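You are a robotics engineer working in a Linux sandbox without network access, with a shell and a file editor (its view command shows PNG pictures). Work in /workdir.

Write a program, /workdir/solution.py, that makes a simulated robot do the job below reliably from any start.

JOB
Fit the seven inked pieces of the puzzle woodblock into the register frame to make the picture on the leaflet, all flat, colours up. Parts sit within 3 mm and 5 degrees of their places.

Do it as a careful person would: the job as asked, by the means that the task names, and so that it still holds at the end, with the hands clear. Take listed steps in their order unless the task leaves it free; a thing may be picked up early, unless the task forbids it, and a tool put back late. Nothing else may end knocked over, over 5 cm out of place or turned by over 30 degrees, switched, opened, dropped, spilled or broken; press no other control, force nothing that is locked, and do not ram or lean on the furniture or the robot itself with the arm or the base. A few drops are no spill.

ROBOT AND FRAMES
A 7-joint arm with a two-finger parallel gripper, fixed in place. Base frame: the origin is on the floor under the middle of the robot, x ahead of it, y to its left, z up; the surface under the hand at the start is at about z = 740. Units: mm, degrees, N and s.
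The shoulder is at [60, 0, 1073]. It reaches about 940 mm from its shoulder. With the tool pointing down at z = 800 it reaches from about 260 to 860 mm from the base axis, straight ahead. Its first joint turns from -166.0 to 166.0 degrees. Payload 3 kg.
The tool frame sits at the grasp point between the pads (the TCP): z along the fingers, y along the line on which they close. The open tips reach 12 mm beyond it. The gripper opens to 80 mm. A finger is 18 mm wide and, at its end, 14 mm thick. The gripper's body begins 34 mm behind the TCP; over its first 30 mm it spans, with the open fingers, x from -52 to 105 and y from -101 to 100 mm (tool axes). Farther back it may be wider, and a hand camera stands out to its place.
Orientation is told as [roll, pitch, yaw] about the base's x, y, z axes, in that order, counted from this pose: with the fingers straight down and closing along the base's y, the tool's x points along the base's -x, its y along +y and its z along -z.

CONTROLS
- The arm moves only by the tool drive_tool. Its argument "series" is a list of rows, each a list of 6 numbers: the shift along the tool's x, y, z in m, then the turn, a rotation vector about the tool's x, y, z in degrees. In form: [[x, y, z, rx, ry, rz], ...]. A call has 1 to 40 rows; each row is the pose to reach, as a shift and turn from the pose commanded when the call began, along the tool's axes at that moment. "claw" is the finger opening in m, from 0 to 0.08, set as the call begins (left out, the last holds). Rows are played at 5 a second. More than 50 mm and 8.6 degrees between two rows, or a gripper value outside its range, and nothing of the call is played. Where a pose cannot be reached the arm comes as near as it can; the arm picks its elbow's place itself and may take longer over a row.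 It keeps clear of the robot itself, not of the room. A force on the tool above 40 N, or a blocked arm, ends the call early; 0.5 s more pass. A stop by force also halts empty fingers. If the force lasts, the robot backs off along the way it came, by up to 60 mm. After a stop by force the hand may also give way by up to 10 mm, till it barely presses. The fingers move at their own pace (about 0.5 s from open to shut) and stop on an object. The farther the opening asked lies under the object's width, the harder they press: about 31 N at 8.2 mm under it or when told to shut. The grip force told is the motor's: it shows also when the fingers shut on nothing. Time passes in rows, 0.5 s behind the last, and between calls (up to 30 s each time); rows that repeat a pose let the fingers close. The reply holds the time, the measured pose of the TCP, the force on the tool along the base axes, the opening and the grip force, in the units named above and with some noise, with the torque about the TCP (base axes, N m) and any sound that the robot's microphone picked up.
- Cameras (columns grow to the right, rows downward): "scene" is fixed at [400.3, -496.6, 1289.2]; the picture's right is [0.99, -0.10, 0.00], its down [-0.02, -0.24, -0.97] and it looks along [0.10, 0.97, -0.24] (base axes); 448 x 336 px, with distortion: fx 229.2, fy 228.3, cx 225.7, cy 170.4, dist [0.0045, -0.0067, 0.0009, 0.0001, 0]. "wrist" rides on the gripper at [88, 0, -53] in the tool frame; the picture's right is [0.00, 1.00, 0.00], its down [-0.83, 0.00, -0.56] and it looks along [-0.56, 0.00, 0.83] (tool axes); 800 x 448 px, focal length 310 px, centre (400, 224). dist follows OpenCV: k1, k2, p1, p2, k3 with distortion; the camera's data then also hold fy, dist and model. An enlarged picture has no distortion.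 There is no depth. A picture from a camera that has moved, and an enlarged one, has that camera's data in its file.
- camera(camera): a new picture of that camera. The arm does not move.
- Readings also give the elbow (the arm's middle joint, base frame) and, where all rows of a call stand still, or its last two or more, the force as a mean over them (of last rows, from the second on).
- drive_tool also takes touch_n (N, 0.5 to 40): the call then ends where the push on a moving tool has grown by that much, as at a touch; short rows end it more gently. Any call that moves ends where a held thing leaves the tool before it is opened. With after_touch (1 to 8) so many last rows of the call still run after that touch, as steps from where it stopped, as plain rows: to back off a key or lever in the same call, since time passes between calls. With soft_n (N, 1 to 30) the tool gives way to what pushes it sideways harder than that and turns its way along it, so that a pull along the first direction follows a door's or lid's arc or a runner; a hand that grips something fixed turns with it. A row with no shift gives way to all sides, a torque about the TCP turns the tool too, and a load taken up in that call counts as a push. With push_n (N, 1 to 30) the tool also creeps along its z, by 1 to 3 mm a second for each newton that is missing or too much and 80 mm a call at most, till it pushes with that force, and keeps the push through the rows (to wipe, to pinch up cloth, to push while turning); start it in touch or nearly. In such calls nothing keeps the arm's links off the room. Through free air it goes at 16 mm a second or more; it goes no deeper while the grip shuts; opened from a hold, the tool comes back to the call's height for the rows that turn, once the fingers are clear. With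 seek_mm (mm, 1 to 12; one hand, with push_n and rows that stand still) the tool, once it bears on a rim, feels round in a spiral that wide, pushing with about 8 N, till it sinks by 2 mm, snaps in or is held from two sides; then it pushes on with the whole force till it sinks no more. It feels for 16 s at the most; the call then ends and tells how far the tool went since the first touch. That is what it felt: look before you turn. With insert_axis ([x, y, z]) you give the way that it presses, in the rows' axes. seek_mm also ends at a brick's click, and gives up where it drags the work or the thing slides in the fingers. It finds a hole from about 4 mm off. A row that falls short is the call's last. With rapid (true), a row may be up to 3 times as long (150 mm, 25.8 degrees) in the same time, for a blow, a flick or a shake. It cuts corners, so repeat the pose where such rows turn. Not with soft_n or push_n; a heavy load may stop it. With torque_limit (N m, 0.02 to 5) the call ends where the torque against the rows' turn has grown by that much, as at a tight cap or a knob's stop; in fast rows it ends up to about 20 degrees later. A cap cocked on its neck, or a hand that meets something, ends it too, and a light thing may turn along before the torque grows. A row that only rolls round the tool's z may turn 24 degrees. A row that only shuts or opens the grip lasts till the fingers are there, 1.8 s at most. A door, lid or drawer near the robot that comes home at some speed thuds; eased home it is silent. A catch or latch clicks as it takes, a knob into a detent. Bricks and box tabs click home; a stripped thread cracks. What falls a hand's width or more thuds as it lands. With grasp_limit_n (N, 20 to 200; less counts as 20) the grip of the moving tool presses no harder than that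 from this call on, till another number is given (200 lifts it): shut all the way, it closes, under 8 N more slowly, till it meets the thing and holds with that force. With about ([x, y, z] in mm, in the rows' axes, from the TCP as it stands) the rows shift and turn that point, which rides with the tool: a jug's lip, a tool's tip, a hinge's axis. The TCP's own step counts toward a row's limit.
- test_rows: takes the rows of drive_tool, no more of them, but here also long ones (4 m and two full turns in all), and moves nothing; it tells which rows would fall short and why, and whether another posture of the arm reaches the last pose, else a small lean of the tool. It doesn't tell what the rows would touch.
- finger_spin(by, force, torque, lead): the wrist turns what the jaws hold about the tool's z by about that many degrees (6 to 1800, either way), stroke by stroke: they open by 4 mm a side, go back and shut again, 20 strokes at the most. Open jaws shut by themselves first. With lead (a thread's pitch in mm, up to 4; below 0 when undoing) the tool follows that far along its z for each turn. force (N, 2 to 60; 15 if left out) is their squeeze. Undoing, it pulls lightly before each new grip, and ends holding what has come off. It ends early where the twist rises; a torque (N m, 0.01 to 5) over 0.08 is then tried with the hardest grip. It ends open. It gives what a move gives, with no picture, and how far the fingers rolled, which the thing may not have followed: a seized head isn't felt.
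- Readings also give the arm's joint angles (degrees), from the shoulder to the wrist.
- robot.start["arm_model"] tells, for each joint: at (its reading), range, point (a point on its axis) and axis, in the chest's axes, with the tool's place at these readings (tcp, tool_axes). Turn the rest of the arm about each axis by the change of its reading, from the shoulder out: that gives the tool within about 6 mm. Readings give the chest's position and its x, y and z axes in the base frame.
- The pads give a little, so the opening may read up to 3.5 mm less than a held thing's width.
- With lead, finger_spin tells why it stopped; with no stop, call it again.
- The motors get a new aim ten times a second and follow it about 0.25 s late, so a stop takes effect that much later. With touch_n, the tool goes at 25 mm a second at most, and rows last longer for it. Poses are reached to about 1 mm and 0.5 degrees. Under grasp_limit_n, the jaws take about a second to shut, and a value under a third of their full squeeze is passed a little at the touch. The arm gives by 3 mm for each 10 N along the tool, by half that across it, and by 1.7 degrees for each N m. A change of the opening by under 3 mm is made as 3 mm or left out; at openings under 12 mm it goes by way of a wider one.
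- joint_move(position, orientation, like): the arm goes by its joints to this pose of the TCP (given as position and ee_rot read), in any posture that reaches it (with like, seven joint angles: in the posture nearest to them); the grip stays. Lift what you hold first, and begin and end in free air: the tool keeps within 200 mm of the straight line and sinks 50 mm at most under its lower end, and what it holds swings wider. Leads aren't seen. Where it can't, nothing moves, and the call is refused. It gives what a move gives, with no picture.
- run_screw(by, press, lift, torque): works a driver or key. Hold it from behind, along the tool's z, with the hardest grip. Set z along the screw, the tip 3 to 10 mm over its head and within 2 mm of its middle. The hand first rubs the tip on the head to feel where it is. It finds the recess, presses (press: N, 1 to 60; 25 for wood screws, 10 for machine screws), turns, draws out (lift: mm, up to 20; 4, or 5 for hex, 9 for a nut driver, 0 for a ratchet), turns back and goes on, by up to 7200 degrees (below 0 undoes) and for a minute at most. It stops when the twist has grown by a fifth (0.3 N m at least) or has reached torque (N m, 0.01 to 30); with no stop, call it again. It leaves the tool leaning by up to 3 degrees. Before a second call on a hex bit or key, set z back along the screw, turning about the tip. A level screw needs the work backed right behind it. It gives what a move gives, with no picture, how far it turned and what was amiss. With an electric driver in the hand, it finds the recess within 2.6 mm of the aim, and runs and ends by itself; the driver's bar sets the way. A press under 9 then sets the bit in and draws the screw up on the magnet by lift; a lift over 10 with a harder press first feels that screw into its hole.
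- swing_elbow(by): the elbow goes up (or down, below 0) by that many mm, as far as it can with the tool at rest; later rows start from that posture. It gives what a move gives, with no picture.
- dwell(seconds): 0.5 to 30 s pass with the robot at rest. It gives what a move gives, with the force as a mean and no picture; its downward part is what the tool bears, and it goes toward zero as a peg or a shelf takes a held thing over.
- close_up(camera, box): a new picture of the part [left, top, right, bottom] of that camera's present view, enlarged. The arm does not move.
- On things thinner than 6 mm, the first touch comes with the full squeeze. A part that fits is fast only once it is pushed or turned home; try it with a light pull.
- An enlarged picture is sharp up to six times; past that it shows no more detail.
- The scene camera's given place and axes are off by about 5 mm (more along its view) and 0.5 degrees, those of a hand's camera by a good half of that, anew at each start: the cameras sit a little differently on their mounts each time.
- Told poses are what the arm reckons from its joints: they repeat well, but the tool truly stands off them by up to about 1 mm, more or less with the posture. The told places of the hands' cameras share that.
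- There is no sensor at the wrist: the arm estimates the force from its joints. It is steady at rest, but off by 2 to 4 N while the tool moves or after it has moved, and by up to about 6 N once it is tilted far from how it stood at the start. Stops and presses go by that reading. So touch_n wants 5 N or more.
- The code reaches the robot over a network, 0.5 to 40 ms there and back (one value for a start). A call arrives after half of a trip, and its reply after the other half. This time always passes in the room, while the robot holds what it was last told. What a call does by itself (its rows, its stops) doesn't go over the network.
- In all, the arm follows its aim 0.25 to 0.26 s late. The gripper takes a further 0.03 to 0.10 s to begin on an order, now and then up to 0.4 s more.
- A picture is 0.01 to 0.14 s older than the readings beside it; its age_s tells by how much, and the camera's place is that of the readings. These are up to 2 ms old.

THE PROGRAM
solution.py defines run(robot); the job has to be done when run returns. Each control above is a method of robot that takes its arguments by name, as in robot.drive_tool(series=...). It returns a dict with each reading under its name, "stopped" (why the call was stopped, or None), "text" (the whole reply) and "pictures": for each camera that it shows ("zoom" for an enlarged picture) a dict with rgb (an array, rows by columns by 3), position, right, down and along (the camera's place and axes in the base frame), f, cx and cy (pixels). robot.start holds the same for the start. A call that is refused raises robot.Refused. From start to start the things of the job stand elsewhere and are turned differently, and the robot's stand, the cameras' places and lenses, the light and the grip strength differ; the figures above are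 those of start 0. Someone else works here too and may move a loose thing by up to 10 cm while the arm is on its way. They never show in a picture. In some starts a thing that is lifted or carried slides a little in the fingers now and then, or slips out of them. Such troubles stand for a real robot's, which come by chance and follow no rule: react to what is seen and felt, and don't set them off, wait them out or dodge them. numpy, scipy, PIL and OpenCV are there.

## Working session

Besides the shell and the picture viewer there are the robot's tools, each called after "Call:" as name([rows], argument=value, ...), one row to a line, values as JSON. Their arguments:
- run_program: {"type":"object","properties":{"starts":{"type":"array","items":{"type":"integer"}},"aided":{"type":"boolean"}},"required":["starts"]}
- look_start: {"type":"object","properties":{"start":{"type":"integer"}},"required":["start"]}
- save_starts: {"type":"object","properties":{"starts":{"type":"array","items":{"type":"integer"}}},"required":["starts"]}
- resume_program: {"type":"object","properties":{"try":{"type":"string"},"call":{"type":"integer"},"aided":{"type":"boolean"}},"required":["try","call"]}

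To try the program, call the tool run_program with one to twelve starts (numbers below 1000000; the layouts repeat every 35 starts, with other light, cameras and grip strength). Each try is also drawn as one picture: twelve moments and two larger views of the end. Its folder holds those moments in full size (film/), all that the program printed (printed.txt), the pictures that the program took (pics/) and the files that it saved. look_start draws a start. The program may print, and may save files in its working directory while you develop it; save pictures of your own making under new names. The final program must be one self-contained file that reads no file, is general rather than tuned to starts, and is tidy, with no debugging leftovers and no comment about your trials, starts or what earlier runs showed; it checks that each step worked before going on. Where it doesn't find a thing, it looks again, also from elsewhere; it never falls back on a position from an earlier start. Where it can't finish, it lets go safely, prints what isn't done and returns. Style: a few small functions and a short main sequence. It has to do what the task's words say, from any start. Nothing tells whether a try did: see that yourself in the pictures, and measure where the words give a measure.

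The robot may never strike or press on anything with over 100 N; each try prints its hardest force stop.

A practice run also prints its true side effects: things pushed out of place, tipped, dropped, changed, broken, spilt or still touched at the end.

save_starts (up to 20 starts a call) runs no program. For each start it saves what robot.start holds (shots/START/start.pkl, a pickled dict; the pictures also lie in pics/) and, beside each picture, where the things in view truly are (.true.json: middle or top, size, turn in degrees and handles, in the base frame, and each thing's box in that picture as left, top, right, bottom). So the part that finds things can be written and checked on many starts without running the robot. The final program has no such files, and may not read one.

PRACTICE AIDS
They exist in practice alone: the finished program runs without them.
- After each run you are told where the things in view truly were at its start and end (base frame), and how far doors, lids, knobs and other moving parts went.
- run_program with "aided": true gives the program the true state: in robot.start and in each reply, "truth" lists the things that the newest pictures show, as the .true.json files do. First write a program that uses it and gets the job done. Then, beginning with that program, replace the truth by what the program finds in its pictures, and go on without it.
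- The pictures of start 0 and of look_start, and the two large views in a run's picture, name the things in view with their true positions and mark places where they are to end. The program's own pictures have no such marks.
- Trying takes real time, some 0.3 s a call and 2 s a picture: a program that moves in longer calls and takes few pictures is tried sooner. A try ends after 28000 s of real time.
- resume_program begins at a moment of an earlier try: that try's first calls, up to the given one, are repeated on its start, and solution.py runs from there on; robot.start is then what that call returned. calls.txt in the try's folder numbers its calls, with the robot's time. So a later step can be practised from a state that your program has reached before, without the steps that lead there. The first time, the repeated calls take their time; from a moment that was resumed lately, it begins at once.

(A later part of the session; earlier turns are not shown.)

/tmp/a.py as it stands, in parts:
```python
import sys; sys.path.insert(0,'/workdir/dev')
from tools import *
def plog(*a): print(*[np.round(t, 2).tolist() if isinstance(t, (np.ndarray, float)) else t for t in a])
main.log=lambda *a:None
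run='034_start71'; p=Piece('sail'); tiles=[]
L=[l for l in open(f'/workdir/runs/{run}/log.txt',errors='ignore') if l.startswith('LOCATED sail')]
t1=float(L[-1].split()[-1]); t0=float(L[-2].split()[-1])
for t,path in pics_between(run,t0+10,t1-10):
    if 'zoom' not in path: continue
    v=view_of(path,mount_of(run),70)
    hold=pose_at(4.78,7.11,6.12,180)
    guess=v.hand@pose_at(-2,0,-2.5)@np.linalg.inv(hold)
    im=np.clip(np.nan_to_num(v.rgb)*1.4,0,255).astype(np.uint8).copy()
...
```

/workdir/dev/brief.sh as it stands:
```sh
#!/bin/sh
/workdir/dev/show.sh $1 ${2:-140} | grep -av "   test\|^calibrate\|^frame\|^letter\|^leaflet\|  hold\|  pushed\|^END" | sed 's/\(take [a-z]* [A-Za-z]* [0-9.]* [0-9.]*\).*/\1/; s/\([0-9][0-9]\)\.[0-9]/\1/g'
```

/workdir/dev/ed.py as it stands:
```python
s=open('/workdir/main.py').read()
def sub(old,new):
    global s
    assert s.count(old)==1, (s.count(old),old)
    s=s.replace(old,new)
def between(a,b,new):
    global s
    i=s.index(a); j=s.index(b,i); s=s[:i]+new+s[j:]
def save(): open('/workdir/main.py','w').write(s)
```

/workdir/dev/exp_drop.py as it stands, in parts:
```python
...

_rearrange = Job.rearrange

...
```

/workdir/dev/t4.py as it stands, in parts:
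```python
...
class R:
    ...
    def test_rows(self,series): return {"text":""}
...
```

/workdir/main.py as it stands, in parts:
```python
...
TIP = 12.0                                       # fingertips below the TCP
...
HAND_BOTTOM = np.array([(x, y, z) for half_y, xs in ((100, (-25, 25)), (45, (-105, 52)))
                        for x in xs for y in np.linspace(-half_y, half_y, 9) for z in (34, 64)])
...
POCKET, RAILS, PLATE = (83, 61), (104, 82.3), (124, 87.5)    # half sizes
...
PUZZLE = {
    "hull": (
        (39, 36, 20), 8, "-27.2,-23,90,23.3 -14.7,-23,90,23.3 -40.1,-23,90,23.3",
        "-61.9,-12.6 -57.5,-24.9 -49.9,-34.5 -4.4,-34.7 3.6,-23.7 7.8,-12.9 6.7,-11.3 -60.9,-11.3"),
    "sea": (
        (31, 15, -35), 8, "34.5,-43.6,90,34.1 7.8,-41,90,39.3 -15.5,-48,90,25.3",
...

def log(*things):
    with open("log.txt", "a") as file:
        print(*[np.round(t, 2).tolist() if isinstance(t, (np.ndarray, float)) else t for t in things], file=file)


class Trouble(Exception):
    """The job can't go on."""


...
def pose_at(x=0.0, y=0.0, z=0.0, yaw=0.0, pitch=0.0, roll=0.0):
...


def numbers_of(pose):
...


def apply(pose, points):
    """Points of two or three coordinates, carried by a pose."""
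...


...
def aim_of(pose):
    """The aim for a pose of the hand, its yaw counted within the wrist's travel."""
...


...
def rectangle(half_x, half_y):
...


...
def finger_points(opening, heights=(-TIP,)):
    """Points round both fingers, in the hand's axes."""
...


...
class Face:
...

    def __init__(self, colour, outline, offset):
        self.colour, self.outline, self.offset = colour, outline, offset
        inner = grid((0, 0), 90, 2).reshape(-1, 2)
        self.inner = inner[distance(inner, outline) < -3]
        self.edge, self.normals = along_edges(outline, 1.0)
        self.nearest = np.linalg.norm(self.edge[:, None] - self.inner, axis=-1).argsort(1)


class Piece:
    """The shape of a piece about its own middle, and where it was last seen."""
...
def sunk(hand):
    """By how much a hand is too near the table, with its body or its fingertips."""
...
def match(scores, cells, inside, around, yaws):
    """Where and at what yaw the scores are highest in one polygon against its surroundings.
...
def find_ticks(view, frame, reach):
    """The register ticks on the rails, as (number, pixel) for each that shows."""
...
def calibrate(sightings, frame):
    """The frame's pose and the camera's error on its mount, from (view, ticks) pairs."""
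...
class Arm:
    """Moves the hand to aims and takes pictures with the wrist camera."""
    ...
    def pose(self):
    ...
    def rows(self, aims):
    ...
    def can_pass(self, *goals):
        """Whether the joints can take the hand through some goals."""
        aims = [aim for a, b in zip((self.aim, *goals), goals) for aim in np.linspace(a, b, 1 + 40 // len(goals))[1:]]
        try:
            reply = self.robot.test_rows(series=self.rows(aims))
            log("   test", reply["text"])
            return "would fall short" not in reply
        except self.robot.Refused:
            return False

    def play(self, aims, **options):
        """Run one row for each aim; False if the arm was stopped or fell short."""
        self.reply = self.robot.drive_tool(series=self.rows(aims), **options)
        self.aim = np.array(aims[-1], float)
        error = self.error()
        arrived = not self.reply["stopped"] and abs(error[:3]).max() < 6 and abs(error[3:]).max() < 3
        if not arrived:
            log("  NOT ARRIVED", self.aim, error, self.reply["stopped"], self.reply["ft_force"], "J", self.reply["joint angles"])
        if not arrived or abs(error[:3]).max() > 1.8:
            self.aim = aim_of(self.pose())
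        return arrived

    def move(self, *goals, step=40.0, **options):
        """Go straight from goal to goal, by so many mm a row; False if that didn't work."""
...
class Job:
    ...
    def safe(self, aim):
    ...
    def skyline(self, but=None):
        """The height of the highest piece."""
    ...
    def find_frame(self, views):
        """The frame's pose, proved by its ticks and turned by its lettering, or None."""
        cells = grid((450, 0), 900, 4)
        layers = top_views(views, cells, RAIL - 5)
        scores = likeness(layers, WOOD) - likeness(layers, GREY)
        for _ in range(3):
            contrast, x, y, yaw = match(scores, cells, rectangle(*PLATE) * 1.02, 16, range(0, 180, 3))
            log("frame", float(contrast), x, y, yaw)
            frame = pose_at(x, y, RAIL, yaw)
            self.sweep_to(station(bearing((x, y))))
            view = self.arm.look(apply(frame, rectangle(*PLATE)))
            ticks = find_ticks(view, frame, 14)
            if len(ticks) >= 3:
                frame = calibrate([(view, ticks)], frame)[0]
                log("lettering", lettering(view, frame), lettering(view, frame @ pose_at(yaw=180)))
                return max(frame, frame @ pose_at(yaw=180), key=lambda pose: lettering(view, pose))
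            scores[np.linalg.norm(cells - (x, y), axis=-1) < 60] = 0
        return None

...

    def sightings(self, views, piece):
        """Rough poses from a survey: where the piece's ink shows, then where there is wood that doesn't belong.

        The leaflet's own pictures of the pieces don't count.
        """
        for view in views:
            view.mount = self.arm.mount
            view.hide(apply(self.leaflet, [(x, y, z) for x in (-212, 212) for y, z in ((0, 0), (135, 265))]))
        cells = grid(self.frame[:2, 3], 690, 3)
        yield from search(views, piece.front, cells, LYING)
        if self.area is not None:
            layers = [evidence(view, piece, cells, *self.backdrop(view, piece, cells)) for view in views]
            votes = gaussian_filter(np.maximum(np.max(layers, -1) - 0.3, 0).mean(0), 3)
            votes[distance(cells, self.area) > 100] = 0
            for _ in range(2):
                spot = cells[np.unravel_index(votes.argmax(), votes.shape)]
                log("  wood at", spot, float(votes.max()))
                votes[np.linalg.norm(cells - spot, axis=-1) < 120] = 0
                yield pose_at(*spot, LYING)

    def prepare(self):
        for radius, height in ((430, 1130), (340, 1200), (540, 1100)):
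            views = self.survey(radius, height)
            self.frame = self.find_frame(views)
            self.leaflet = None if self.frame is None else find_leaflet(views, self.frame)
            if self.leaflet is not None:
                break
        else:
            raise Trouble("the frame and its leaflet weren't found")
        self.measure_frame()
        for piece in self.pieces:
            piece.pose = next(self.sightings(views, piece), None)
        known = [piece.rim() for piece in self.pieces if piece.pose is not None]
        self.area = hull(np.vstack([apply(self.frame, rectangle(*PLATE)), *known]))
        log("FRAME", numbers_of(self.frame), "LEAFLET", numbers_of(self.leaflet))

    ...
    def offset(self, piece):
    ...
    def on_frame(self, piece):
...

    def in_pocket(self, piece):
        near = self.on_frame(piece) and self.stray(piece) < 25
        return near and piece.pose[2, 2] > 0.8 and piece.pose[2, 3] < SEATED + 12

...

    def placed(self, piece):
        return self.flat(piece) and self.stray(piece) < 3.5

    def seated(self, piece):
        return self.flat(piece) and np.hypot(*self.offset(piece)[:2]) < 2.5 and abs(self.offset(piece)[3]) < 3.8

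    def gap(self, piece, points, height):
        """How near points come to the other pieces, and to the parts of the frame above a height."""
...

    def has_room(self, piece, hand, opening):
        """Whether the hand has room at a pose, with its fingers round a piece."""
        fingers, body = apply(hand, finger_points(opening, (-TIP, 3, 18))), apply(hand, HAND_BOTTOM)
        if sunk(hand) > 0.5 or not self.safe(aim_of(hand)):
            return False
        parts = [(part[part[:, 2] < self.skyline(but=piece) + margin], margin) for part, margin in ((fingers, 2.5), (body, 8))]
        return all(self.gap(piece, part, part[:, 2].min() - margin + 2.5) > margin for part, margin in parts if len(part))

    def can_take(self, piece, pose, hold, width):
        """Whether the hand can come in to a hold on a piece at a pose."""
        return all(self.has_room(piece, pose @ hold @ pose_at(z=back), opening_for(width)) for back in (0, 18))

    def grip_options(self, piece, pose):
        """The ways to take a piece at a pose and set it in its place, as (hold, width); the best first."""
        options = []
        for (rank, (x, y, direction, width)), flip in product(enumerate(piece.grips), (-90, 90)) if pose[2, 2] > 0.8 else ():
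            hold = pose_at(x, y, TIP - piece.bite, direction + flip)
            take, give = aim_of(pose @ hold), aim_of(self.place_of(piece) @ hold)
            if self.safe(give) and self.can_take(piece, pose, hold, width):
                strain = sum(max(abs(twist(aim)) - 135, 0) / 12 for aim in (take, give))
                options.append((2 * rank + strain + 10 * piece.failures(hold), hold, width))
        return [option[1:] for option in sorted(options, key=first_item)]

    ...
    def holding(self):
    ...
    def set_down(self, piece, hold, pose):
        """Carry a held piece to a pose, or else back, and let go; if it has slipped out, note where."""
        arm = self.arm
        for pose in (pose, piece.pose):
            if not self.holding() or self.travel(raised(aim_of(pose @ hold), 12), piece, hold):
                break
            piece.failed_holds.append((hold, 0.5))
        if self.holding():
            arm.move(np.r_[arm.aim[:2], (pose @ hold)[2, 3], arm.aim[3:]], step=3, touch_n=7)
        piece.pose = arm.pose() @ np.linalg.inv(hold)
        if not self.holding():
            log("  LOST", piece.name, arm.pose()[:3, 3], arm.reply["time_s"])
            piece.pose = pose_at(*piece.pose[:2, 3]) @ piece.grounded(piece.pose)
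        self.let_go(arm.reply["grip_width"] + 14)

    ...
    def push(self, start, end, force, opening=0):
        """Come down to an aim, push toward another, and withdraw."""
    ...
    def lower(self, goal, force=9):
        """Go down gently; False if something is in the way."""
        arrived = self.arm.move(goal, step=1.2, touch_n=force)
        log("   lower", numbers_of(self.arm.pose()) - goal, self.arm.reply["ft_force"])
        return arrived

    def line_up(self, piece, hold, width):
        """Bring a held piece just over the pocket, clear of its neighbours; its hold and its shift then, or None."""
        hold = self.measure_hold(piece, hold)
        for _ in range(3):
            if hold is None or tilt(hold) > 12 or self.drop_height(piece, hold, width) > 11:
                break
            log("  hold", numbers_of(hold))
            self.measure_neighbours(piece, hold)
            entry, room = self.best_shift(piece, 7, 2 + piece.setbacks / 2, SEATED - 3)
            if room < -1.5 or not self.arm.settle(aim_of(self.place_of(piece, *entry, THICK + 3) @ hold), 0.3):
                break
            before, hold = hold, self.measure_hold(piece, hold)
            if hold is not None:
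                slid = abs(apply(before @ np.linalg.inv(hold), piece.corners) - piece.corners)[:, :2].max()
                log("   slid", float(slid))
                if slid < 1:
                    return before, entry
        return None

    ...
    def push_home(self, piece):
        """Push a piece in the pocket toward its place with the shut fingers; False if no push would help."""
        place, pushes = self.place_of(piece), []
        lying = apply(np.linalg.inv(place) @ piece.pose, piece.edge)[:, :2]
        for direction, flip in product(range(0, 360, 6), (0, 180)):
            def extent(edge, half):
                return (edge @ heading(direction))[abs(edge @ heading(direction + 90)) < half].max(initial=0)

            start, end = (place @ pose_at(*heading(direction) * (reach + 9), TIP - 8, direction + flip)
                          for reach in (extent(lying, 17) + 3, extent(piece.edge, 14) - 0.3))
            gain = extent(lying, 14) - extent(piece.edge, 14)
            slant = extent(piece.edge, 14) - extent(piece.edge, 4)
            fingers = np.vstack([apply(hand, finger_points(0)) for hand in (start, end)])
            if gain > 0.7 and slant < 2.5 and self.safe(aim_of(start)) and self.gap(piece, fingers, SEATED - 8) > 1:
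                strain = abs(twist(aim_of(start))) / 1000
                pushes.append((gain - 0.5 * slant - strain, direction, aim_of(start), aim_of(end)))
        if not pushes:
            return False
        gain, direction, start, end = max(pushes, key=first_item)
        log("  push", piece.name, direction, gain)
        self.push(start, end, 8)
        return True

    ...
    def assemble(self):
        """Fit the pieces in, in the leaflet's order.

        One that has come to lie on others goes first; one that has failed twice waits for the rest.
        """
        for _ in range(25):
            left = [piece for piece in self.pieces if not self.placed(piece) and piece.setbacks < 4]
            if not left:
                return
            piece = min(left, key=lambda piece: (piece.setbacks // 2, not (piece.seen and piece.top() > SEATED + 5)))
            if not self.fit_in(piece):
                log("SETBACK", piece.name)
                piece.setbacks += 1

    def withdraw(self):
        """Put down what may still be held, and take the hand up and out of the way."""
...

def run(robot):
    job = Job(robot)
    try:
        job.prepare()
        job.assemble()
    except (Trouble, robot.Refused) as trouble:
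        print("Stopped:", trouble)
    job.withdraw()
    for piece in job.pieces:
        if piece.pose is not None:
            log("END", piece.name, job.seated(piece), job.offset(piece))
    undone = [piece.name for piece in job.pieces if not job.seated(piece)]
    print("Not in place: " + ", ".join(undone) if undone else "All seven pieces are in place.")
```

```bash
cd /workdir && cp main.py dev/main_v35_with_logs.py && cat > /tmp/e.py <<'E'
exec(open('/workdir/dev/ed.py').read())
import re, ast
between("def log(*things):","class Trouble","")
sub("""        if not arrived:
            log("  NOT ARRIVED", self.aim, error, self.reply["stopped"], self.reply["ft_force"], "J", self.reply["joint angles"])
""","")
s=re.sub(r'(?m)^ *log\(.*\n','',s)
sub("""            reply = self.robot.test_rows(series=self.rows(aims))
            return "would fall short" not in reply
""","""            return "would fall short" not in self.robot.test_rows(series=self.rows(aims))
""")
sub("""        arrived = self.arm.move(goal, step=1.2, touch_n=force)
        return arrived
""","""        return self.arm.move(goal, step=1.2, touch_n=force)
""")
sub("""        for _ in range(3):
            if hold is None or tilt""","""        for tolerance in (1, 1.5, 3):
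            if hold is None or tilt""")
sub("""                if slid < 1:""","""                if slid < tolerance:""")
sub("pushes.append((gain - 0.5 * slant - strain, direction, aim_of(start), aim_of(end)))","pushes.append((gain - 0.5 * slant - strain, aim_of(start), aim_of(end)))")
sub("""        if not pushes:
            return False
        gain, direction, start, end = max(pushes, key=first_item)
        self.push(start, end, 8)
        return True
""","""        if pushes:
            self.push(*max(pushes, key=first_item)[1:], 8)
        return bool(pushes)
""")
sub("""    for piece in job.pieces:
        if piece.pose is not None:
    undone""","""    undone""")
tree=ast.parse(s); L=s.split('\n')
job=[n for n in tree.body if getattr(n,'name','')=='Job'][0]
M={m.name:'\n'.join(L[m.lineno-1:m.end_lineno]) for m in job.body}
del M['__init__']
def cls(head,names): return head+'\n\n'+'\n\n'.join(M.pop(n) for n in names.split())+'\n\n\n'
def rule(t): return '# '+'-'*64+' '+t+'\n\n'
out=rule('planning')+cls('''class Scene:
    """What is known of the table, and where there is room on it."""

    def __init__(self):
        self.pieces = [Piece(name) for name in PUZZLE]
        self.frame = self.leaflet = self.area = None''','others skyline place_of offset stray on_frame in_pocket flat placed seated gap is_free safe has_room can_take at_ease can_slide')
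out+=cls('''class Planner(Scene):
    """Chooses routes, holds and pushes; nothing moves here."""''','route grip_options best_shift drop_height free_spots turn_plans topple_plan fetch_plans fingers_beside foresee_push rake_plans')
out+=rule('the job')+cls('''class Finder(Planner):
    """Takes the camera about to find the frame, the leaflet and the pieces."""

    def __init__(self, robot):
        super().__init__()
        self.arm = Arm(robot)''','travel sweep_to survey find_frame measure_frame sightings prepare recognise backdrop recognise_tumbled views_of inspect_pocket inspect locate')
out+=cls('''class Handler(Finder):
    """Takes pieces, and turns, fetches or pushes those that can't be taken as they lie."""''','still_there take let_go holding set_down put_back shift push rearrange rake withdraw')
out+=cls('''class Job(Handler):
    """Sets the pieces into the frame."""''','measure_hold measure_neighbours lower line_up insert push_home ease_in tidy fit_in assemble')
assert not M, M.keys()
between('# '+'-'*64+' the job','def run(robot):',out)
save()
E
python3 /tmp/e.py && python3 -c "import main" && wc -l main.py && awk 'length>120{print FILENAME": "FNR": "length": "$0}' main.py; python3 -m pyflakes main.py; python3 -m pycodestyle --version; python3 - <<'E'
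import ast
t=ast.parse(open('/workdir/main.py').read())
F=[(n.end_lineno-n.lineno+1,n.name) for n in ast.walk(t) if isinstance(n,ast.FunctionDef)]
print(len(F),sorted(F)[::-1][:14])
import re,collections
src=open('/workdir/main.py').read()
c=collections.Counter(re.findall(r'\w+',src))
names={n.name for n in ast.walk(t) if isinstance(n,(ast.FunctionDef,ast.ClassDef))}|{n.id for n in ast.walk(t) if isinstance(n,ast.Name)}|{n.attr for n in ast.walk(t) if isinstance(n,ast.Attribute) and isinstance(n.ctx,ast.Store)}
print([n for n in names if c[n]==1])
for f in ast.walk(t):
    if isinstance(f,ast.FunctionDef):
        st={n.id for n in ast.walk(f) if isinstance(n,ast.Name) and isinstance(n.ctx,ast.Store)}|{a.arg for a in f.args.args}
        ld={n.id for n in ast.walk(f) if isinstance(n,ast.Name) and isinstance(n.ctx,ast.Load)}
        if st-ld-{'_','self'}: print(f.name,st-ld)
E
```

```text
1491 main.py
main.py: 852: 127:         parts = [(part[part[:, 2] < self.skyline(but=piece) + margin], margin) for part, margin in ((fingers, 2.5), (body, 8))]
main.py: 853: 122:         return all(self.gap(piece, part, part[:, 2].min() - margin + 2.5) > margin for part, margin in parts if len(part))
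main.py: 896: 125:         for (rank, (x, y, direction, width)), flip in product(enumerate(piece.grips), (-90, 90)) if pose[2, 2] > 0.8 else ():
main.py: 1081: 126:         self.frame, self.arm.mount = calibrate([(view, find_ticks(view, self.frame, 3)) for view, _ in sightings], self.frame)
154 [(35, 'search_body'), (33, 'fit'), (28, 'insert'), (25, 'trace_edge'), (25, 'foresee_push'), (22, 'holds'), (22, 'fit_in'), (21, '__init__'), (19, 'turns'), (19, 'rearrange'), (19, 'push_home'), (19, 'match'), (18, 'sightings'), (18, 'inspect')]
['run', 'Exception', 'super']
find_frame {'_', 'contrast'}
python3.13: No module named pyflakes
python3.13: No module named pycodestyle
```

```bash
cd /workdir && cat > /tmp/e.py <<'E'
exec(open('/workdir/dev/ed.py').read())
between("    def has_room(self","    def can_take(",'''    def has_room(self, piece, hand, opening):
        """Whether the hand has room at a pose, with its fingers round a piece."""
        if sunk(hand) > 0.5 or not self.safe(aim_of(hand)):
            return False
        for part, margin in ((finger_points(opening, (-TIP, 3, 18)), 2.5), (HAND_BOTTOM, 8)):
            points = apply(hand, part)
            low = points[points[:, 2] < self.skyline(but=piece) + margin]
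            if len(low) and self.gap(piece, low, low[:, 2].min() - margin + 2.5) <= margin:
                return False
        return True

''')
sub("""        options = []
        for (rank, (x, y, direction, width)), flip in product(enumerate(piece.grips), (-90, 90)) if pose[2, 2] > 0.8 else ():
""","""        options, grips = [], piece.grips if pose[2, 2] > 0.8 else ()
        for (rank, (x, y, direction, width)), flip in product(enumerate(grips), (-90, 90)):
""")
sub("""        self.frame, self.arm.mount = calibrate([(view, find_ticks(view, self.frame, 3)) for view, _ in sightings], self.frame)
""","""        sightings = [(view, find_ticks(view, self.frame, 3)) for view, _ in sightings]
        self.frame, self.arm.mount = calibrate(sightings, self.frame)
""")
sub("            contrast, x, y, yaw = match(scores, cells, rectangle(*PLATE)","            _, x, y, yaw = match(scores, cells, rectangle(*PLATE)")
s=s.replace("def sightings(","def candidates(").replace("self.sightings(","self.candidates(")
sub("""    def prepare(self):
""","""    def prepare(self):
        \"\"\"Find the frame and the leaflet, and roughly the pieces and the part of the table that they take up.\"\"\"
""")
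sub("""    def in_pocket(self, piece):
""","""    def in_pocket(self, piece):
        \"\"\"Whether a piece is ink up and near its place, if perhaps not all the way down.\"\"\"
""")
sub("""    def placed(self, piece):
""","""    def placed(self, piece):
        \"\"\"Whether a piece is near enough to its place for the work to go on.\"\"\"
""")
sub("""    def seated(self, piece):
""","""    def seated(self, piece):
        \"\"\"Whether a piece is well within the job's tolerance.\"\"\"
""")
between("def run(robot):","    undone =",'''def run(robot):
    job = Job(robot)
    try:
        job.prepare()
        job.assemble()
    except (Trouble, ValueError, robot.Refused) as trouble:
        print("Stopped:", trouble)
    job.withdraw()
''')
sub("""        if not self.holding():
            piece.pose = pose_at(""","""        if not self.holding():
            print(f"The {piece.name} slipped out of the fingers.")
            piece.pose = pose_at(""")
sub("""                piece.setbacks += 1
""","""                print(f"The {piece.name} didn't go in this time.")
                piece.setbacks += 1
""")
save()
E
python3 /tmp/e.py && cat > dev/trace.py <<'E'


def log(*things):
    with open("log.txt", "a") as file:
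        print(*[np.round(t, 2).tolist() if isinstance(t, (np.ndarray, float)) else t for t in things], file=file)


def traced(owner, name, after=None, before=None):
    inner = owner[name] if isinstance(owner, dict) else getattr(owner, name)

    def outer(*a, **k):
        if before:
            before(*a, **k)
        r = inner(*a, **k)
        if after:
            after(r, *a, **k)
        return r
    owner.__setitem__(name, outer) if isinstance(owner, dict) else setattr(owner, name, outer)


traced(globals(), "fit", lambda r, v, p, g, *a, **k: log("   fit", p.name, len(v), "share", float(r[1]), numbers_of(np.linalg.inv(g) @ r[0])))
traced(globals(), "search_body", lambda r, v, l, p, c: log("   body", p.name, float(r[1]), r[0][:3, 3]))
traced(globals(), "calibrate", lambda r, *a: log("calibrate", np.r_[0, 0, 0, 0, numbers_of(r[1])]))
traced(Arm, "play", lambda r, s, aims, **k: r or log("  NOT ARRIVED", np.array(aims[-1]), numbers_of(s.pose()) - aims[-1], s.reply["stopped"], s.reply["ft_force"], "J", s.reply["joint angles"]))
traced(Job, "prepare", lambda r, s: log("FRAME", numbers_of(s.frame), "LEAFLET", numbers_of(s.leaflet)))
traced(Job, "locate", lambda r, s, p: log("LOCATED", p.name, numbers_of(p.pose), "offset", s.offset(p), "t", s.arm.reply["time_s"]) if r else log("NOT FOUND", p.name))
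traced(Job, "take", lambda r, s, p, h, w: log("  take", p.name, r, s.arm.reply["grip_width"], w))
traced(Job, "shift", None, lambda s, p, h, w, spot: log("  fetch", p.name, "up", float(p.pose[2, 2]), "->", float(spot[2, 2]), aim_of(p.pose @ h), "->", aim_of(spot @ h), w))
traced(Job, "push", None, lambda s, a, b, f, opening=0: log("  " + ("topple" if opening else {8: "push ", 10: "rake", 15: "press"}[f]), a, b))
traced(Job, "set_down", None, lambda s, p, *a: s.holding() or log("  LOST", p.name, s.arm.pose()[:3, 3], s.arm.reply["time_s"]))
traced(Job, "measure_hold", lambda r, *a: log("  hold", None if r is None else numbers_of(r)))
traced(Job, "best_shift", lambda r, s, p, w, wa, h: log("  shift", h, *r))
traced(Job, "lower", lambda r, s, g, *a: log("   lower", numbers_of(s.arm.pose()) - g, s.arm.reply["ft_force"]))
traced(Job, "inspect_pocket", lambda r, s: log("  pocket", *[x for p in s.pieces if s.on_frame(p) and not s.seated(p) for x in (p.name, p.seen, s.offset(p))]))
traced(Job, "fit_in", lambda r, s, p: r or log("SETBACK", p.name))
traced(Job, "withdraw", lambda r, s: [log("END", p.name, s.seated(p), s.offset(p)) for p in s.pieces if p.pose is not None])
E
cat > dev/mk.sh <<'E'
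#!/bin/sh
# builds solution.py from main.py, with optional add-ons appended (trace first), e.g. mk.sh trace exp_drop
cd /workdir
cp main.py solution.py
for a in "$@"; do cat dev/$a.py >> solution.py; done
E
python3 - <<'E'
s=open('/workdir/dev/exp_drop.py').read()
a=s.index('_rearrange = Job'); b=s.index('def run(')
s=s[:a]+'Job.insert, Job.locate = insert, locate\n\n\n'+s[b:]
open('/workdir/dev/exp_drop.py','w').write(s)
E
sed -i 's/\\|^END"/\\|^END\\|  pocket$"/' dev/brief.sh
dev/mk.sh trace; python3 -c "import solution"; sed -n '765,1010p' main.py
```

```text
            picture = self.robot.camera(camera="wrist")["pictures"]["wrist"]
        else:
            seen = apply(np.linalg.inv(self.pose() @ CAMERA @ self.mount), points)
            pixels = np.clip((400, 224) + 310.5 * seen[:, :2] / np.maximum(seen[:, 2:], 1), 0, (800, 448))
            half = np.array([25, 14]) * np.clip(np.ceil(max((np.ptp(pixels, axis=0) + 36) / (50, 28))), 3, 16)
            middle = np.clip(np.round((pixels.min(0) + pixels.max(0)) / 2), half, (800, 448) - half)
            box = np.r_[middle - half, middle + half].astype(int).tolist()
            picture = self.robot.close_up(camera="wrist", box=box)["pictures"]["zoom"]
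        return View(picture, self.pose(), self.reply["grip_width"], self.mount)


def station(angle, radius=430, height=1130):
    """An aim high over everything, looking out along a bearing."""
    return np.array([*SHOULDER[:2] + radius * heading(angle), height, angle, 8, 0])


def aim_looking_at(point, yaw, above):
    """The upright aim that has a point in the middle of the picture, from so far above it."""
    back = (above + 53) * 0.682 - 88
    return aim_of(pose_at(*point[:2] - back * heading(yaw), point[2] + above, yaw))


# ---------------------------------------------------------------- planning

class Scene:
    """What is known of the table, and where there is room on it."""

    def __init__(self):
        self.pieces = [Piece(name) for name in PUZZLE]
        self.frame = self.leaflet = self.area = None

    def others(self, piece):
        return [other for other in self.pieces if other is not piece and other.pose is not None]

    def skyline(self, but=None):
        """The height of the highest piece."""
        return max([SEATED] + [other.top() for other in self.others(but)])

    def place_of(self, piece, x=0.0, y=0.0, up=0.0):
        return self.frame @ pose_at(piece.home[0] + x, piece.home[1] + y, SEATED - RAIL + up)

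    def offset(self, piece):
        return numbers_of(np.linalg.inv(self.place_of(piece)) @ piece.pose)

    def stray(self, piece):
        """How far a piece is off its place, at its worst corner and seen from above."""
        return np.linalg.norm((piece.rim() - apply(self.place_of(piece), piece.outline))[:, :2], axis=1).max()

    def on_frame(self, piece):
        return piece.pose is not None and distance(piece.pose[:3, 3], apply(self.frame, rectangle(*RAILS))) < 0

    def in_pocket(self, piece):
        """Whether a piece is ink up and near its place, if perhaps not all the way down."""
        near = self.on_frame(piece) and self.stray(piece) < 25
        return near and piece.pose[2, 2] > 0.8 and piece.pose[2, 3] < SEATED + 12

    def flat(self, piece):
        return piece.seen and self.in_pocket(piece) and abs(piece.rim()[:, 2] - SEATED).max() < 1.5

    def placed(self, piece):
        """Whether a piece is near enough to its place for the work to go on."""
        return self.flat(piece) and self.stray(piece) < 3.5

    def seated(self, piece):
        """Whether a piece is well within the job's tolerance."""
        return self.flat(piece) and np.hypot(*self.offset(piece)[:2]) < 2.5 and abs(self.offset(piece)[3]) < 3.8

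    def gap(self, piece, points, height):
        """How near points come to the other pieces, and to the parts of the frame above a height."""
        gaps = [distance(points, other.footprint()).min(-1) for other in self.others(piece) if other.top() > height - 1]
        local = apply(np.linalg.inv(self.frame), points)
        if height < RAIL + 1:
            outer = rectangle(*RAILS if height > FLOOR - 3 else PLATE)
            gaps.append(np.maximum(distance(local, outer), -distance(local, rectangle(*POCKET))).min(-1))
        return np.min([np.full(points.shape[:-2], 99.0), *gaps], 0)

    def is_free(self, piece, points, room):
        """Whether points lie over the part of the table that the job takes up, with room round them."""
        return (distance(points, self.area).max() < 25 and self.gap(piece, points, TABLE) > room
                and distance(apply(np.linalg.inv(self.frame), points), rectangle(*PLATE)).min() > room
                and distance(apply(np.linalg.inv(self.leaflet), points), LEAFLET).min() > room + 5)

    def safe(self, aim):
        return in_reach(aim) and clearance(aim, self.leaflet) > 10 and wrist_of(aim)[2] > TABLE + 90

    def has_room(self, piece, hand, opening):
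        """Whether the hand has room at a pose, with its fingers round a piece."""
        if sunk(hand) > 0.5 or not self.safe(aim_of(hand)):
            return False
        for part, margin in ((finger_points(opening, (-TIP, 3, 18)), 2.5), (HAND_BOTTOM, 8)):
            points = apply(hand, part)
            low = points[points[:, 2] < self.skyline(but=piece) + margin]
            if len(low) and self.gap(piece, low, low[:, 2].min() - margin + 2.5) <= margin:
                return False
        return True

    def can_take(self, piece, pose, hold, width):
        """Whether the hand can come in to a hold on a piece at a pose."""
        return all(self.has_room(piece, pose @ hold @ pose_at(z=back), opening_for(width)) for back in (0, 18))

    def at_ease(self, piece, pose, hold, width):
        """Whether a hold on a piece at a pose leaves the arm room and travel to turn it."""
        aim = aim_of(pose @ hold)
        return 315 < span(aim) < 670 and abs(twist(aim)) < 140 and self.can_take(piece, pose, hold, width)

    def can_slide(self, piece, spot):
        """Whether a piece has a straight and free way over the table to a pose."""
        if not np.allclose(piece.pose[:3, :3], spot[:3, :3], atol=0.02) or abs(piece.pose[2, 3] - spot[2, 3]) > 1.5:
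            return False
        edge, shift = apply(piece.pose, piece.edge[::3]), spot[:3, 3] - piece.pose[:3, 3]
        path = edge + np.linspace(0, 1, 2 + int(np.linalg.norm(shift) / 6))[:, None, None] * shift
        return self.gap(piece, path, TABLE).min() > min(self.gap(piece, edge, TABLE) - 0.7, 6)


class Planner(Scene):
    """Chooses routes, holds and pushes; nothing moves here."""

    def route(self, start, goal, load, over):
        """Aims that take the hand and its load to a goal, over a height and round the leaflet, or None."""
        lowest = min(apply(pose_at(0, 0, 0, *aim[3:]), [(0, 0, -30), *HAND_BOTTOM, *load])[:, 2].min()
                     for aim in np.linspace(start, goal, 12))
        margin = min(8, clearance(start, self.leaflet, load) - 1)
        for up, back, inward in product((5, 60, 130, 200, 300), (0, 40, 80, 130), (0, 60, 140)):
            above = [raised(aim, max(over - lowest + up - aim[2], 0)) for aim in (start, goal)]
            aside = [aim - np.r_[back * self.leaflet[:2, 1] + inward * heading(bearing(aim)) * (span(aim) > 600),
                                 0, 0, 0, 0] for aim in above]
            way = [above[0], *arc(*aside), above[1], goal]
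            steps = [aim for a, b in zip(way, way[1:]) for aim in np.linspace(a, b, 16)]
            if (back == 0 or all(map(in_reach, aside))) and all(
                    span(aim) < max(708, span(start), span(goal)) + 1 and clearance(aim, self.leaflet, load) > margin
                    for aim in steps):
                return way
        return None

    def grip_options(self, piece, pose):
        """The ways to take a piece at a pose and set it in its place, as (hold, width); the best first."""
        options, grips = [], piece.grips if pose[2, 2] > 0.8 else ()
        for (rank, (x, y, direction, width)), flip in product(enumerate(grips), (-90, 90)):
            hold = pose_at(x, y, TIP - piece.bite, direction + flip)
            take, give = aim_of(pose @ hold), aim_of(self.place_of(piece) @ hold)
            if self.safe(give) and self.can_take(piece, pose, hold, width):
                strain = sum(max(abs(twist(aim)) - 135, 0) / 12 for aim in (take, give))
                options.append((2 * rank + strain + 10 * piece.failures(hold), hold, width))
        return [option[1:] for option in sorted(options, key=first_item)]

    def best_shift(self, piece, within, wanted, height):
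        """The least shift off its place that gives a piece the wanted room at a height, and the room it has."""
        best = np.zeros(2)
        for half, cell in ((within, within / 6), (within / 6, 0.1)):
            shifts = grid(best, half, cell).reshape(-1, 2)
            gaps = self.gap(piece, apply(self.place_of(piece), piece.edge[::2] + shifts[:, None]), height)
            index = np.argmax(np.minimum(gaps, wanted) - 0.1 * np.linalg.norm(shifts, axis=1))
            best = shifts[index]
        return best, gaps[index]

    def drop_height(self, piece, hold, width):
        """How far over the pocket's floor a piece is when the fingers are just clear of all else."""
        fingers = apply(self.place_of(piece) @ hold, np.vstack([finger_points(width), finger_points(width + 7)]))
        under = SEATED if self.gap(piece, fingers, SEATED - 3) < 1 else RAIL
        return max(under + 0.6 - fingers[:, 2].min(), 0.0)

    def free_spots(self, piece, resting, room):
        """Poses on free parts of the table for a piece that rests in a given way, the nearest first."""
        here, angles = apply(piece.pose, (0, 0, -THICK / 2))[:2], sorted(range(-160, 181, 20), key=abs)
        for length, angle in [(0, 0), *product((40, 65, 95, 130, 170, 220, 270, 330), angles)]:
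            middle = here + length * heading(bearing(here) + 180 + angle)
            for yaw in (0, 45, -45, 90, -90) if 330 < np.linalg.norm(middle - SHOULDER[:2]) < 760 else ():
                spot = pose_at(*middle, yaw=yaw) @ resting
                if self.is_free(piece, apply(spot, piece.sides[::3]), room):
                    yield spot

    def turn_plans(self, piece, resting):
        """Quarter turns toward ink up that have a free spot to end at, as (hold, width, spot)."""
        turns = ((hold, width, after) for hold, width, after in piece.turns(resting) if piece.failures(hold) < 1
                 and (abs(after[2, 2]) > 0.8 or piece.turns(piece.grounded(righted(after)))))
        for hold, width, after in islice(turns, 8):
            spots = chain(self.free_spots(piece, after, 45), self.free_spots(piece, after, 15))
            for spot in islice((spot for spot in spots if self.at_ease(piece, spot, hold, width)), 4):
                yield hold, width, spot

    def topple_plan(self, piece, pose):
        """Where the open hand starts and ends a rising push of one pad that lays a piece on its back, or None."""
        points, away = apply(pose, piece.sides), -pose[:3, 2] * [1, 1, 0]
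        if abs(pose[2, 2]) > 0.3 or not self.is_free(piece, points + away * (points[:, 2:] - TABLE), 8):
            return None
        height = points[abs((points - pose[:3, 3]) @ np.cross(away, (0, 0, 1))) < 7, 2].max() - 7 - TABLE
        for yaw in np.degrees(np.arctan2(away[1], away[0])) + np.array([-90, 90]):
            start, end = (pose_at(*(pose[:3, 3] + away * by)[:2], TABLE + up + TIP, yaw)
                          for by, up in ((35, height), (72, np.hypot(height, THICK) + 4)))
            if self.has_room(piece, start, 80) and self.has_room(piece, end, 80):
                return aim_of(start), aim_of(end)
        return None

    def fetch_plans(self, piece, resting, turns):
        """Holds, leaning if need be, and spots where the next step is possible, as (hold, width, spot)."""
        def helps(spot):
            return abs(apply(spot - piece.pose, piece.corners)).max() > 5 and (
                any(self.at_ease(piece, spot, *turn[:2]) for turn in turns) if turns
                else self.grip_options(piece, spot) or self.topple_plan(piece, spot))

        spots = list(islice(filter(helps, self.free_spots(piece, resting, 10)), 60))
        spots.sort(key=lambda spot: not self.can_slide(piece, spot))
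        manners = ((0, 0), (0, 6), (12, 3), (-12, 3), (0, 9))
        for _, hold, width in chain(*(piece.holds(piece.pose, 0.72, roll, back) for roll, back in manners)):
            if piece.failures(hold) < 1 and self.can_take(piece, piece.pose, hold, width):
                for spot in islice((spot for spot in spots if self.can_take(piece, spot, hold, width)), 4):
                    yield hold, width, spot

    def fingers_beside(self, piece, point, normal):
        """A pose of the hand with its shut fingers just off a point of a piece's footprint, or None."""
        top, outward = piece.top(), bearing(point)
        for lean, turn, off in product(LEANS, (0, 180, 90), (14, 19, 24, 30)):
            hand = pose_at(*point + off * normal, top - 8, outward + turn, lean) @ pose_at(z=TIP)
            fingers = apply(hand, SHUT_FINGERS)
            clear = distance(fingers[fingers[:, 2] < top + 1], piece.footprint()).min() > 2
            if clear and self.has_room(piece, hand, 0):
                return hand
        return None

    def foresee_push(self, piece, hand, way):
        """Where shut fingers and a piece end when they push it along a direction, as far as there is room."""
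        def gaps(pose):
            around = self.gap(piece, apply(pose, foot[:, None]), heights.min() + 2)
            return np.r_[around, distance(apply(pose, head), pusher)]

        def moved(shift):
            return pose_at(*middle + shift[:2], yaw=np.degrees(shift[2] / radius)) @ pose_at(*-middle) @ pose

        def costs(shift):
            return np.r_[shift / 8, np.minimum(gaps(moved(shift)) - allowed, 0)]

        pose, heights = piece.pose, apply(piece.pose, piece.sides)[:, 2]
        foot, head = piece.sides[heights < heights.min() + 6], piece.sides[heights > heights.max() - 6]
        fingers = apply(hand, SHUT_FINGERS)
        pusher = hull(fingers[fingers[:, 2] < heights.max()])
        allowed, radius = np.minimum(gaps(pose), 0), np.linalg.norm(piece.front.inner, axis=1).mean()
        for _ in range(12):
            middle, pusher = apply(pose, (0, 0, -THICK / 2))[:2], pusher + 4 * way
            step = least_squares(costs, np.zeros(3), x_scale=4, max_nfev=6)
            jammed = step.fun[3:].min() < -1 or np.linalg.norm(step.x) > 7
            if jammed or not self.has_room(piece, pose_at(*4 * way) @ hand, 0):
                break
            hand, pose = pose_at(*4 * way) @ hand, moved(step.x)
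        return hand, pose

    def rake_plans(self, piece):
```

Call:
run_program(starts=[94,95,96,97,98,99,100,101,102,103,104,106])

```text
start 94: the program ran to its end; ended at 567 s after 371 calls; force stops 0; side effects: none; picture: runs/036_start94/film.png
truly, at the start (base frame, mm): sea piece middle [371.0, 206.0, 752.0], turned -65.0 degrees; hull piece middle [402.0, 609.0, 752.0], turned 128.0 degrees; sail piece middle [658.0, 217.0, 752.0], turned -144.0 degrees; headland piece middle [406.0, 727.0, 752.0], turned -102.0 degrees; sun piece middle [368.0, 362.0, 752.0], turned -61.0 degrees; sky piece middle [577.0, 609.0, 752.0], turned 145.0 degrees; cloud piece middle [328.0, 558.0, 752.0], turned 93.0 degrees
truly, at the end (base frame, mm): sea piece middle [498.0, 404.0, 761.0], turned -49.0 degrees; hull piece middle [494.0, 436.0, 761.0], turned -49.0 degrees; sail piece middle [530.0, 468.0, 761.0], turned -49.0 degrees; headland piece middle [553.0, 394.0, 761.0], turned -49.0 degrees; sun piece middle [573.0, 413.0, 761.0], turned -48.0 degrees; sky piece middle [572.0, 421.0, 761.0], turned -49.0 degrees; cloud piece middle [508.0, 481.0, 761.0], turned -48.0 degrees
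The sail didn't go in this time.
All seven pieces are in place.

start 95: the program ran to its end; ended at 612 s after 377 calls; force stops 0; side effects: none; picture: runs/036_start95/film.png
truly, at the start (base frame, mm): sea piece middle [443.0, -402.0, 752.0], turned -162.0 degrees; hull piece middle [435.0, -211.0, 752.0], turned 40.0 degrees; sail piece middle [624.0, -302.0, 752.0], turned -91.0 degrees; headland piece middle [588.0, 134.0, 752.0], turned 78.0 degrees; sun piece middle [591.0, -490.0, 752.0], turned 3.0 degrees; sky piece middle [354.0, -1.0, 752.0], turned -63.0 degrees; cloud piece middle [730.0, 270.0, 752.0], turned 42.0 degrees
truly, at the end (base frame, mm): sea piece middle [569.0, -79.0, 761.0], turned -88.0 degrees; hull piece middle [586.0, -52.0, 761.0], turned -88.0 degrees; sail piece middle [633.0, -49.0, 761.0], turned -88.0 degrees; headland piece middle [606.0, -122.0, 761.0], turned -88.0 degrees; sun piece middle [633.0, -120.0, 761.0], turned -90.0 degrees; sky piece middle [636.0, -113.0, 761.0], turned -88.0 degrees; cloud piece middle [625.0, -26.0, 761.0], turned -89.0 degrees
The sun slipped out of the fingers.
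The sun slipped out of the fingers.
All seven pieces are in place.

start 96: the program ran to its end; ended at 477 s after 301 calls; force stops 0; side effects: none; picture: runs/036_start96/film.png
truly, at the start (base frame, mm): sea piece middle [409.0, 299.0, 752.0], turned 170.0 degrees; hull piece middle [261.0, 392.0, 752.0], turned 88.0 degrees; sail piece middle [593.0, 259.0, 752.0], turned 64.0 degrees; headland piece middle [118.0, 582.0, 752.0], turned 174.0 degrees; sun piece middle [590.0, 548.0, 752.0], turned 2.0 degrees; sky piece middle [358.0, 685.0, 752.0], turned 6.0 degrees; cloud piece middle [240.0, 750.0, 752.0], turned 119.0 degrees
truly, at the end (base frame, mm): sea piece middle [436.0, 435.0, 761.0], turned -42.0 degrees; hull piece middle [428.0, 465.0, 761.0], turned -42.0 degrees; sail piece middle [459.0, 501.0, 761.0], turned -42.0 degrees; headland piece middle [492.0, 432.0, 761.0], turned -41.0 degrees; sun piece middle [509.0, 453.0, 761.0], turned -41.0 degrees; sky piece middle [507.0, 460.0, 761.0], turned -41.0 degrees; cloud piece middle [436.0, 513.0, 761.0], turned -42.0 degrees
All seven pieces are in place.

start 97: the program ran to its end; ended at 612 s after 389 calls; force stops 0; side effects: none; picture: runs/036_start97/film.png
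truly, at the start (base frame, mm): sea piece middle [543.0, -366.0, 752.0], turned 93.0 degrees; hull piece middle [501.0, -59.0, 752.0], turned 95.0 degrees; sail piece middle [660.0, -318.0, 752.0], turned -54.0 degrees; headland piece middle [445.0, 85.0, 752.0], turned -101.0 degrees; sun piece middle [761.0, -426.0, 752.0], turned -59.0 degrees; sky piece middle [665.0, 112.0, 752.0], turned -106.0 degrees; cloud piece middle [604.0, 283.0, 752.0], turned -39.0 degrees; leaflet middle [874.0, -124.0, 873.0], turned -89.0 degrees
truly, at the end (base frame, mm): sea piece middle [576.0, -115.0, 761.0], turned -92.0 degrees; hull piece middle [594.0, -89.0, 761.0], turned -93.0 degrees; sail piece middle [642.0, -90.0, 761.0], turned -92.0 degrees; headland piece middle [609.0, -161.0, 761.0], turned -92.0 degrees; sun piece middle [635.0, -161.0, 761.0], turned -93.0 degrees; sky piece middle [640.0, -154.0, 761.0], turned -92.0 degrees; cloud piece middle [635.0, -66.0, 761.0], turned -93.0 degrees
All seven pieces are in place.

start 98: the program ran to its end; ended at 529 s after 339 calls; force stops 0; side effects: none; picture: runs/036_start98/film.png
truly, at the start (base frame, mm): sea piece middle [189.0, -808.0, 752.0], turned 113.0 degrees; hull piece middle [531.0, -244.0, 752.0], turned 52.0 degrees; sail piece middle [221.0, -436.0, 752.0], turned 144.0 degrees; headland piece middle [336.0, -289.0, 752.0], turned -2.0 degrees; sun piece middle [385.0, -673.0, 752.0], turned -24.0 degrees; sky piece middle [618.0, -343.0, 752.0], turned 45.0 degrees; cloud piece middle [460.0, -130.0, 752.0], turned 101.0 degrees
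truly, at the end (base frame, mm): sea piece middle [391.0, -451.0, 761.0], turned -130.0 degrees; hull piece middle [421.0, -442.0, 761.0], turned -130.0 degrees; sail piece middle [459.0, -471.0, 761.0], turned -130.0 degrees; headland piece middle [389.0, -508.0, 761.0], turned -130.0 degrees; sun piece middle [412.0, -524.0, 761.0], turned -130.0 degrees; sky piece middle [419.0, -521.0, 761.0], turned -129.0 degrees; cloud piece middle [468.0, -448.0, 761.0], turned -130.0 degrees
All seven pieces are in place.

start 99: the program ran to its end; ended at 504 s after 314 calls; force stops 0; side effects: none; picture: runs/036_start99/film.png
truly, at the start (base frame, mm): sea piece middle [445.0, -22.0, 752.0], turned 139.0 degrees; hull piece middle [520.0, 314.0, 752.0], turned -97.0 degrees; sail piece middle [764.0, -178.0, 752.0], turned -150.0 degrees; headland piece middle [608.0, 374.0, 752.0], turned 169.0 degrees; sun piece middle [444.0, -149.0, 752.0], turned 98.0 degrees; sky piece middle [675.0, 559.0, 752.0], turned 148.0 degrees; cloud piece middle [749.0, 345.0, 752.0], turned 167.0 degrees
truly, at the end (base frame, mm): sea piece middle [574.0, 89.0, 761.0], turned -88.0 degrees; hull piece middle [590.0, 116.0, 761.0], turned -88.0 degrees; sail piece middle [638.0, 119.0, 761.0], turned -88.0 degrees; headland piece middle [611.0, 46.0, 761.0], turned -88.0 degrees; sun piece middle [638.0, 48.0, 761.0], turned -88.0 degrees; sky piece middle [641.0, 55.0, 761.0], turned -87.0 degrees; cloud piece middle [630.0, 143.0, 761.0], turned -88.0 degrees
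All seven pieces are in place.

start 100: the program ran to its end; ended at 492 s after 309 calls; force stops 0; side effects: none; picture: runs/036_start100/film.png
truly, at the start (base frame, mm): sea piece middle [384.0, 49.0, 752.0], turned -104.0 degrees; hull piece middle [624.0, 321.0, 752.0], turned 89.0 degrees; sail piece middle [674.0, -204.0, 752.0], turned 0.0 degrees; headland piece middle [506.0, 423.0, 752.0], turned 131.0 degrees; sun piece middle [651.0, -110.0, 752.0], turned -27.0 degrees; sky piece middle [747.0, 184.0, 752.0], turned 98.0 degrees; cloud piece middle [748.0, 460.0, 752.0], turned 53.0 degrees
truly, at the end (base frame, mm): sea piece middle [558.0, 83.0, 761.0], turned -90.0 degrees; hull piece middle [576.0, 110.0, 761.0], turned -91.0 degrees; sail piece middle [623.0, 111.0, 761.0], turned -90.0 degrees; headland piece middle [593.0, 39.0, 761.0], turned -90.0 degrees; sun piece middle [619.0, 40.0, 761.0], turned -90.0 degrees; sky piece middle [624.0, 47.0, 761.0], turned -90.0 degrees; cloud piece middle [616.0, 134.0, 761.0], turned -90.0 degrees
All seven pieces are in place.

start 101: the program ran to its end; ended at 538 s after 339 calls; force stops 0; side effects: none; picture: runs/036_start101/film.png
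truly, at the start (base frame, mm): sea piece middle [517.0, 538.0, 752.0], turned -66.0 degrees; hull piece middle [828.0, 243.0, 752.0], turned 115.0 degrees; sail piece middle [655.0, 396.0, 752.0], turned -64.0 degrees; headland piece middle [790.0, -177.0, 752.0], turned -51.0 degrees; sun piece middle [570.0, 181.0, 752.0], turned 144.0 degrees; sky piece middle [611.0, -143.0, 752.0], turned -78.0 degrees; cloud piece middle [730.0, -309.0, 752.0], turned -56.0 degrees; leaflet middle [389.0, 141.0, 873.0], turned 93.0 degrees; relief ink tin middle [358.0, 631.0, 775.0], turned 90.0 degrees
truly, at the end (base frame, mm): sea piece middle [729.0, 157.0, 761.0], turned 89.0 degrees; hull piece middle [711.0, 131.0, 761.0], turned 89.0 degrees; sail piece middle [664.0, 131.0, 761.0], turned 90.0 degrees; headland piece middle [694.0, 203.0, 761.0], turned 90.0 degrees; sun piece middle [667.0, 201.0, 761.0], turned 89.0 degrees; sky piece middle [663.0, 195.0, 761.0], turned 90.0 degrees; cloud piece middle [670.0, 106.0, 761.0], turned 88.0 degrees; leaflet middle [389.0, 141.0, 873.0], turned 93.0 degrees
All seven pieces are in place.

start 102: the program ran to its end; ended at 883 s after 541 calls; force stops 0; side effects: none; picture: runs/036_start102/film.png
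truly, at the start (base frame, mm): sea piece middle [584.0, 247.0, 752.0], turned -146.0 degrees; hull piece middle [440.0, 287.0, 752.0], turned 113.0 degrees; sail piece middle [671.0, 158.0, 752.0], turned 15.0 degrees; headland piece middle [424.0, 659.0, 752.0], turned 33.0 degrees; sun piece middle [780.0, 193.0, 752.0], turned 143.0 degrees; sky piece middle [603.0, 587.0, 752.0], turned 124.0 degrees; cloud piece middle [191.0, 488.0, 752.0], turned -17.0 degrees
truly, at the end (base frame, mm): sea piece middle [520.0, 415.0, 761.0], turned -45.0 degrees; hull piece middle [514.0, 446.0, 761.0], turned -45.0 degrees; sail piece middle [547.0, 481.0, 761.0], turned -45.0 degrees; headland piece middle [577.0, 409.0, 761.0], turned -45.0 degrees; sun piece middle [594.0, 429.0, 761.0], turned -44.0 degrees; sky piece middle [592.0, 436.0, 761.0], turned -45.0 degrees; cloud piece middle [525.0, 493.0, 761.0], turned -45.0 degrees
The headland slipped out of the fingers.
The sail slipped out of the fingers.
The sun slipped out of the fingers.
All seven pieces are in place.

start 103: the program ran to its end; ended at 500 s after 313 calls; force stops 0; side effects: none; picture: runs/036_start103/film.png
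truly, at the start (base frame, mm): sea piece middle [693.0, -160.0, 752.0], turned -1.0 degrees; hull piece middle [449.0, 41.0, 752.0], turned -126.0 degrees; sail piece middle [398.0, -162.0, 752.0], turned -150.0 degrees; headland piece middle [446.0, 240.0, 752.0], turned 136.0 degrees; sun piece middle [680.0, -238.0, 752.0], turned 153.0 degrees; sky piece middle [698.0, 209.0, 752.0], turned 72.0 degrees; cloud piece middle [747.0, 354.0, 752.0], turned -54.0 degrees
truly, at the end (base frame, mm): sea piece middle [572.0, -12.0, 761.0], turned -87.0 degrees; hull piece middle [589.0, 15.0, 761.0], turned -87.0 degrees; sail piece middle [636.0, 20.0, 761.0], turned -86.0 degrees; headland piece middle [610.0, -55.0, 761.0], turned -87.0 degrees; sun piece middle [636.0, -53.0, 761.0], turned -87.0 degrees; sky piece middle [640.0, -46.0, 761.0], turned -87.0 degrees; cloud piece middle [629.0, 43.0, 761.0], turned -87.0 degrees
All seven pieces are in place.

start 104: the program ran to its end; ended at 556 s after 348 calls; force stops 0; side effects: none; picture: runs/036_start104/film.png
truly, at the start (base frame, mm): sea piece middle [328.0, -532.0, 752.0], turned -161.0 degrees; hull piece middle [577.0, -146.0, 752.0], turned 36.0 degrees; sail piece middle [417.0, -666.0, 752.0], turned -132.0 degrees; headland piece middle [486.0, 17.0, 752.0], turned 17.0 degrees; sun piece middle [324.0, -381.0, 752.0], turned 84.0 degrees; sky piece middle [600.0, -443.0, 752.0], turned 174.0 degrees; cloud piece middle [707.0, -227.0, 752.0], turned -51.0 degrees
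truly, at the end (base frame, mm): sea piece middle [477.0, -311.0, 761.0], turned -131.0 degrees; hull piece middle [508.0, -303.0, 761.0], turned -131.0 degrees; sail piece middle [545.0, -333.0, 761.0], turned -130.0 degrees; headland piece middle [475.0, -368.0, 761.0], turned -131.0 degrees; sun piece middle [496.0, -383.0, 761.0], turned -132.0 degrees; sky piece middle [503.0, -381.0, 761.0], turned -130.0 degrees; cloud piece middle [555.0, -310.0, 761.0], turned -130.0 degrees
All seven pieces are in place.

start 106: the program ran to its end; ended at 547 s after 352 calls; force stops 0; side effects: none; picture: runs/036_start106/film.png
truly, at the start (base frame, mm): sea piece middle [600.0, 150.0, 752.0], turned -6.0 degrees; hull piece middle [391.0, 665.0, 752.0], turned -89.0 degrees; sail piece middle [813.0, 190.0, 752.0], turned -145.0 degrees; headland piece middle [285.0, 723.0, 752.0], turned -37.0 degrees; sun piece middle [805.0, 287.0, 752.0], turned -97.0 degrees; sky piece middle [502.0, 728.0, 752.0], turned 105.0 degrees; cloud piece middle [414.0, 438.0, 752.0], turned -83.0 degrees
truly, at the end (base frame, mm): sea piece middle [579.0, 394.0, 761.0], turned -51.0 degrees; hull piece middle [577.0, 426.0, 761.0], turned -51.0 degrees; sail piece middle [613.0, 457.0, 761.0], turned -51.0 degrees; headland piece middle [635.0, 382.0, 761.0], turned -51.0 degrees; sun piece middle [654.0, 400.0, 761.0], turned -51.0 degrees; sky piece middle [653.0, 408.0, 761.0], turned -51.0 degrees; cloud piece middle [591.0, 471.0, 761.0], turned -52.0 degrees
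The headland slipped out of the fingers.
All seven pieces are in place.
```

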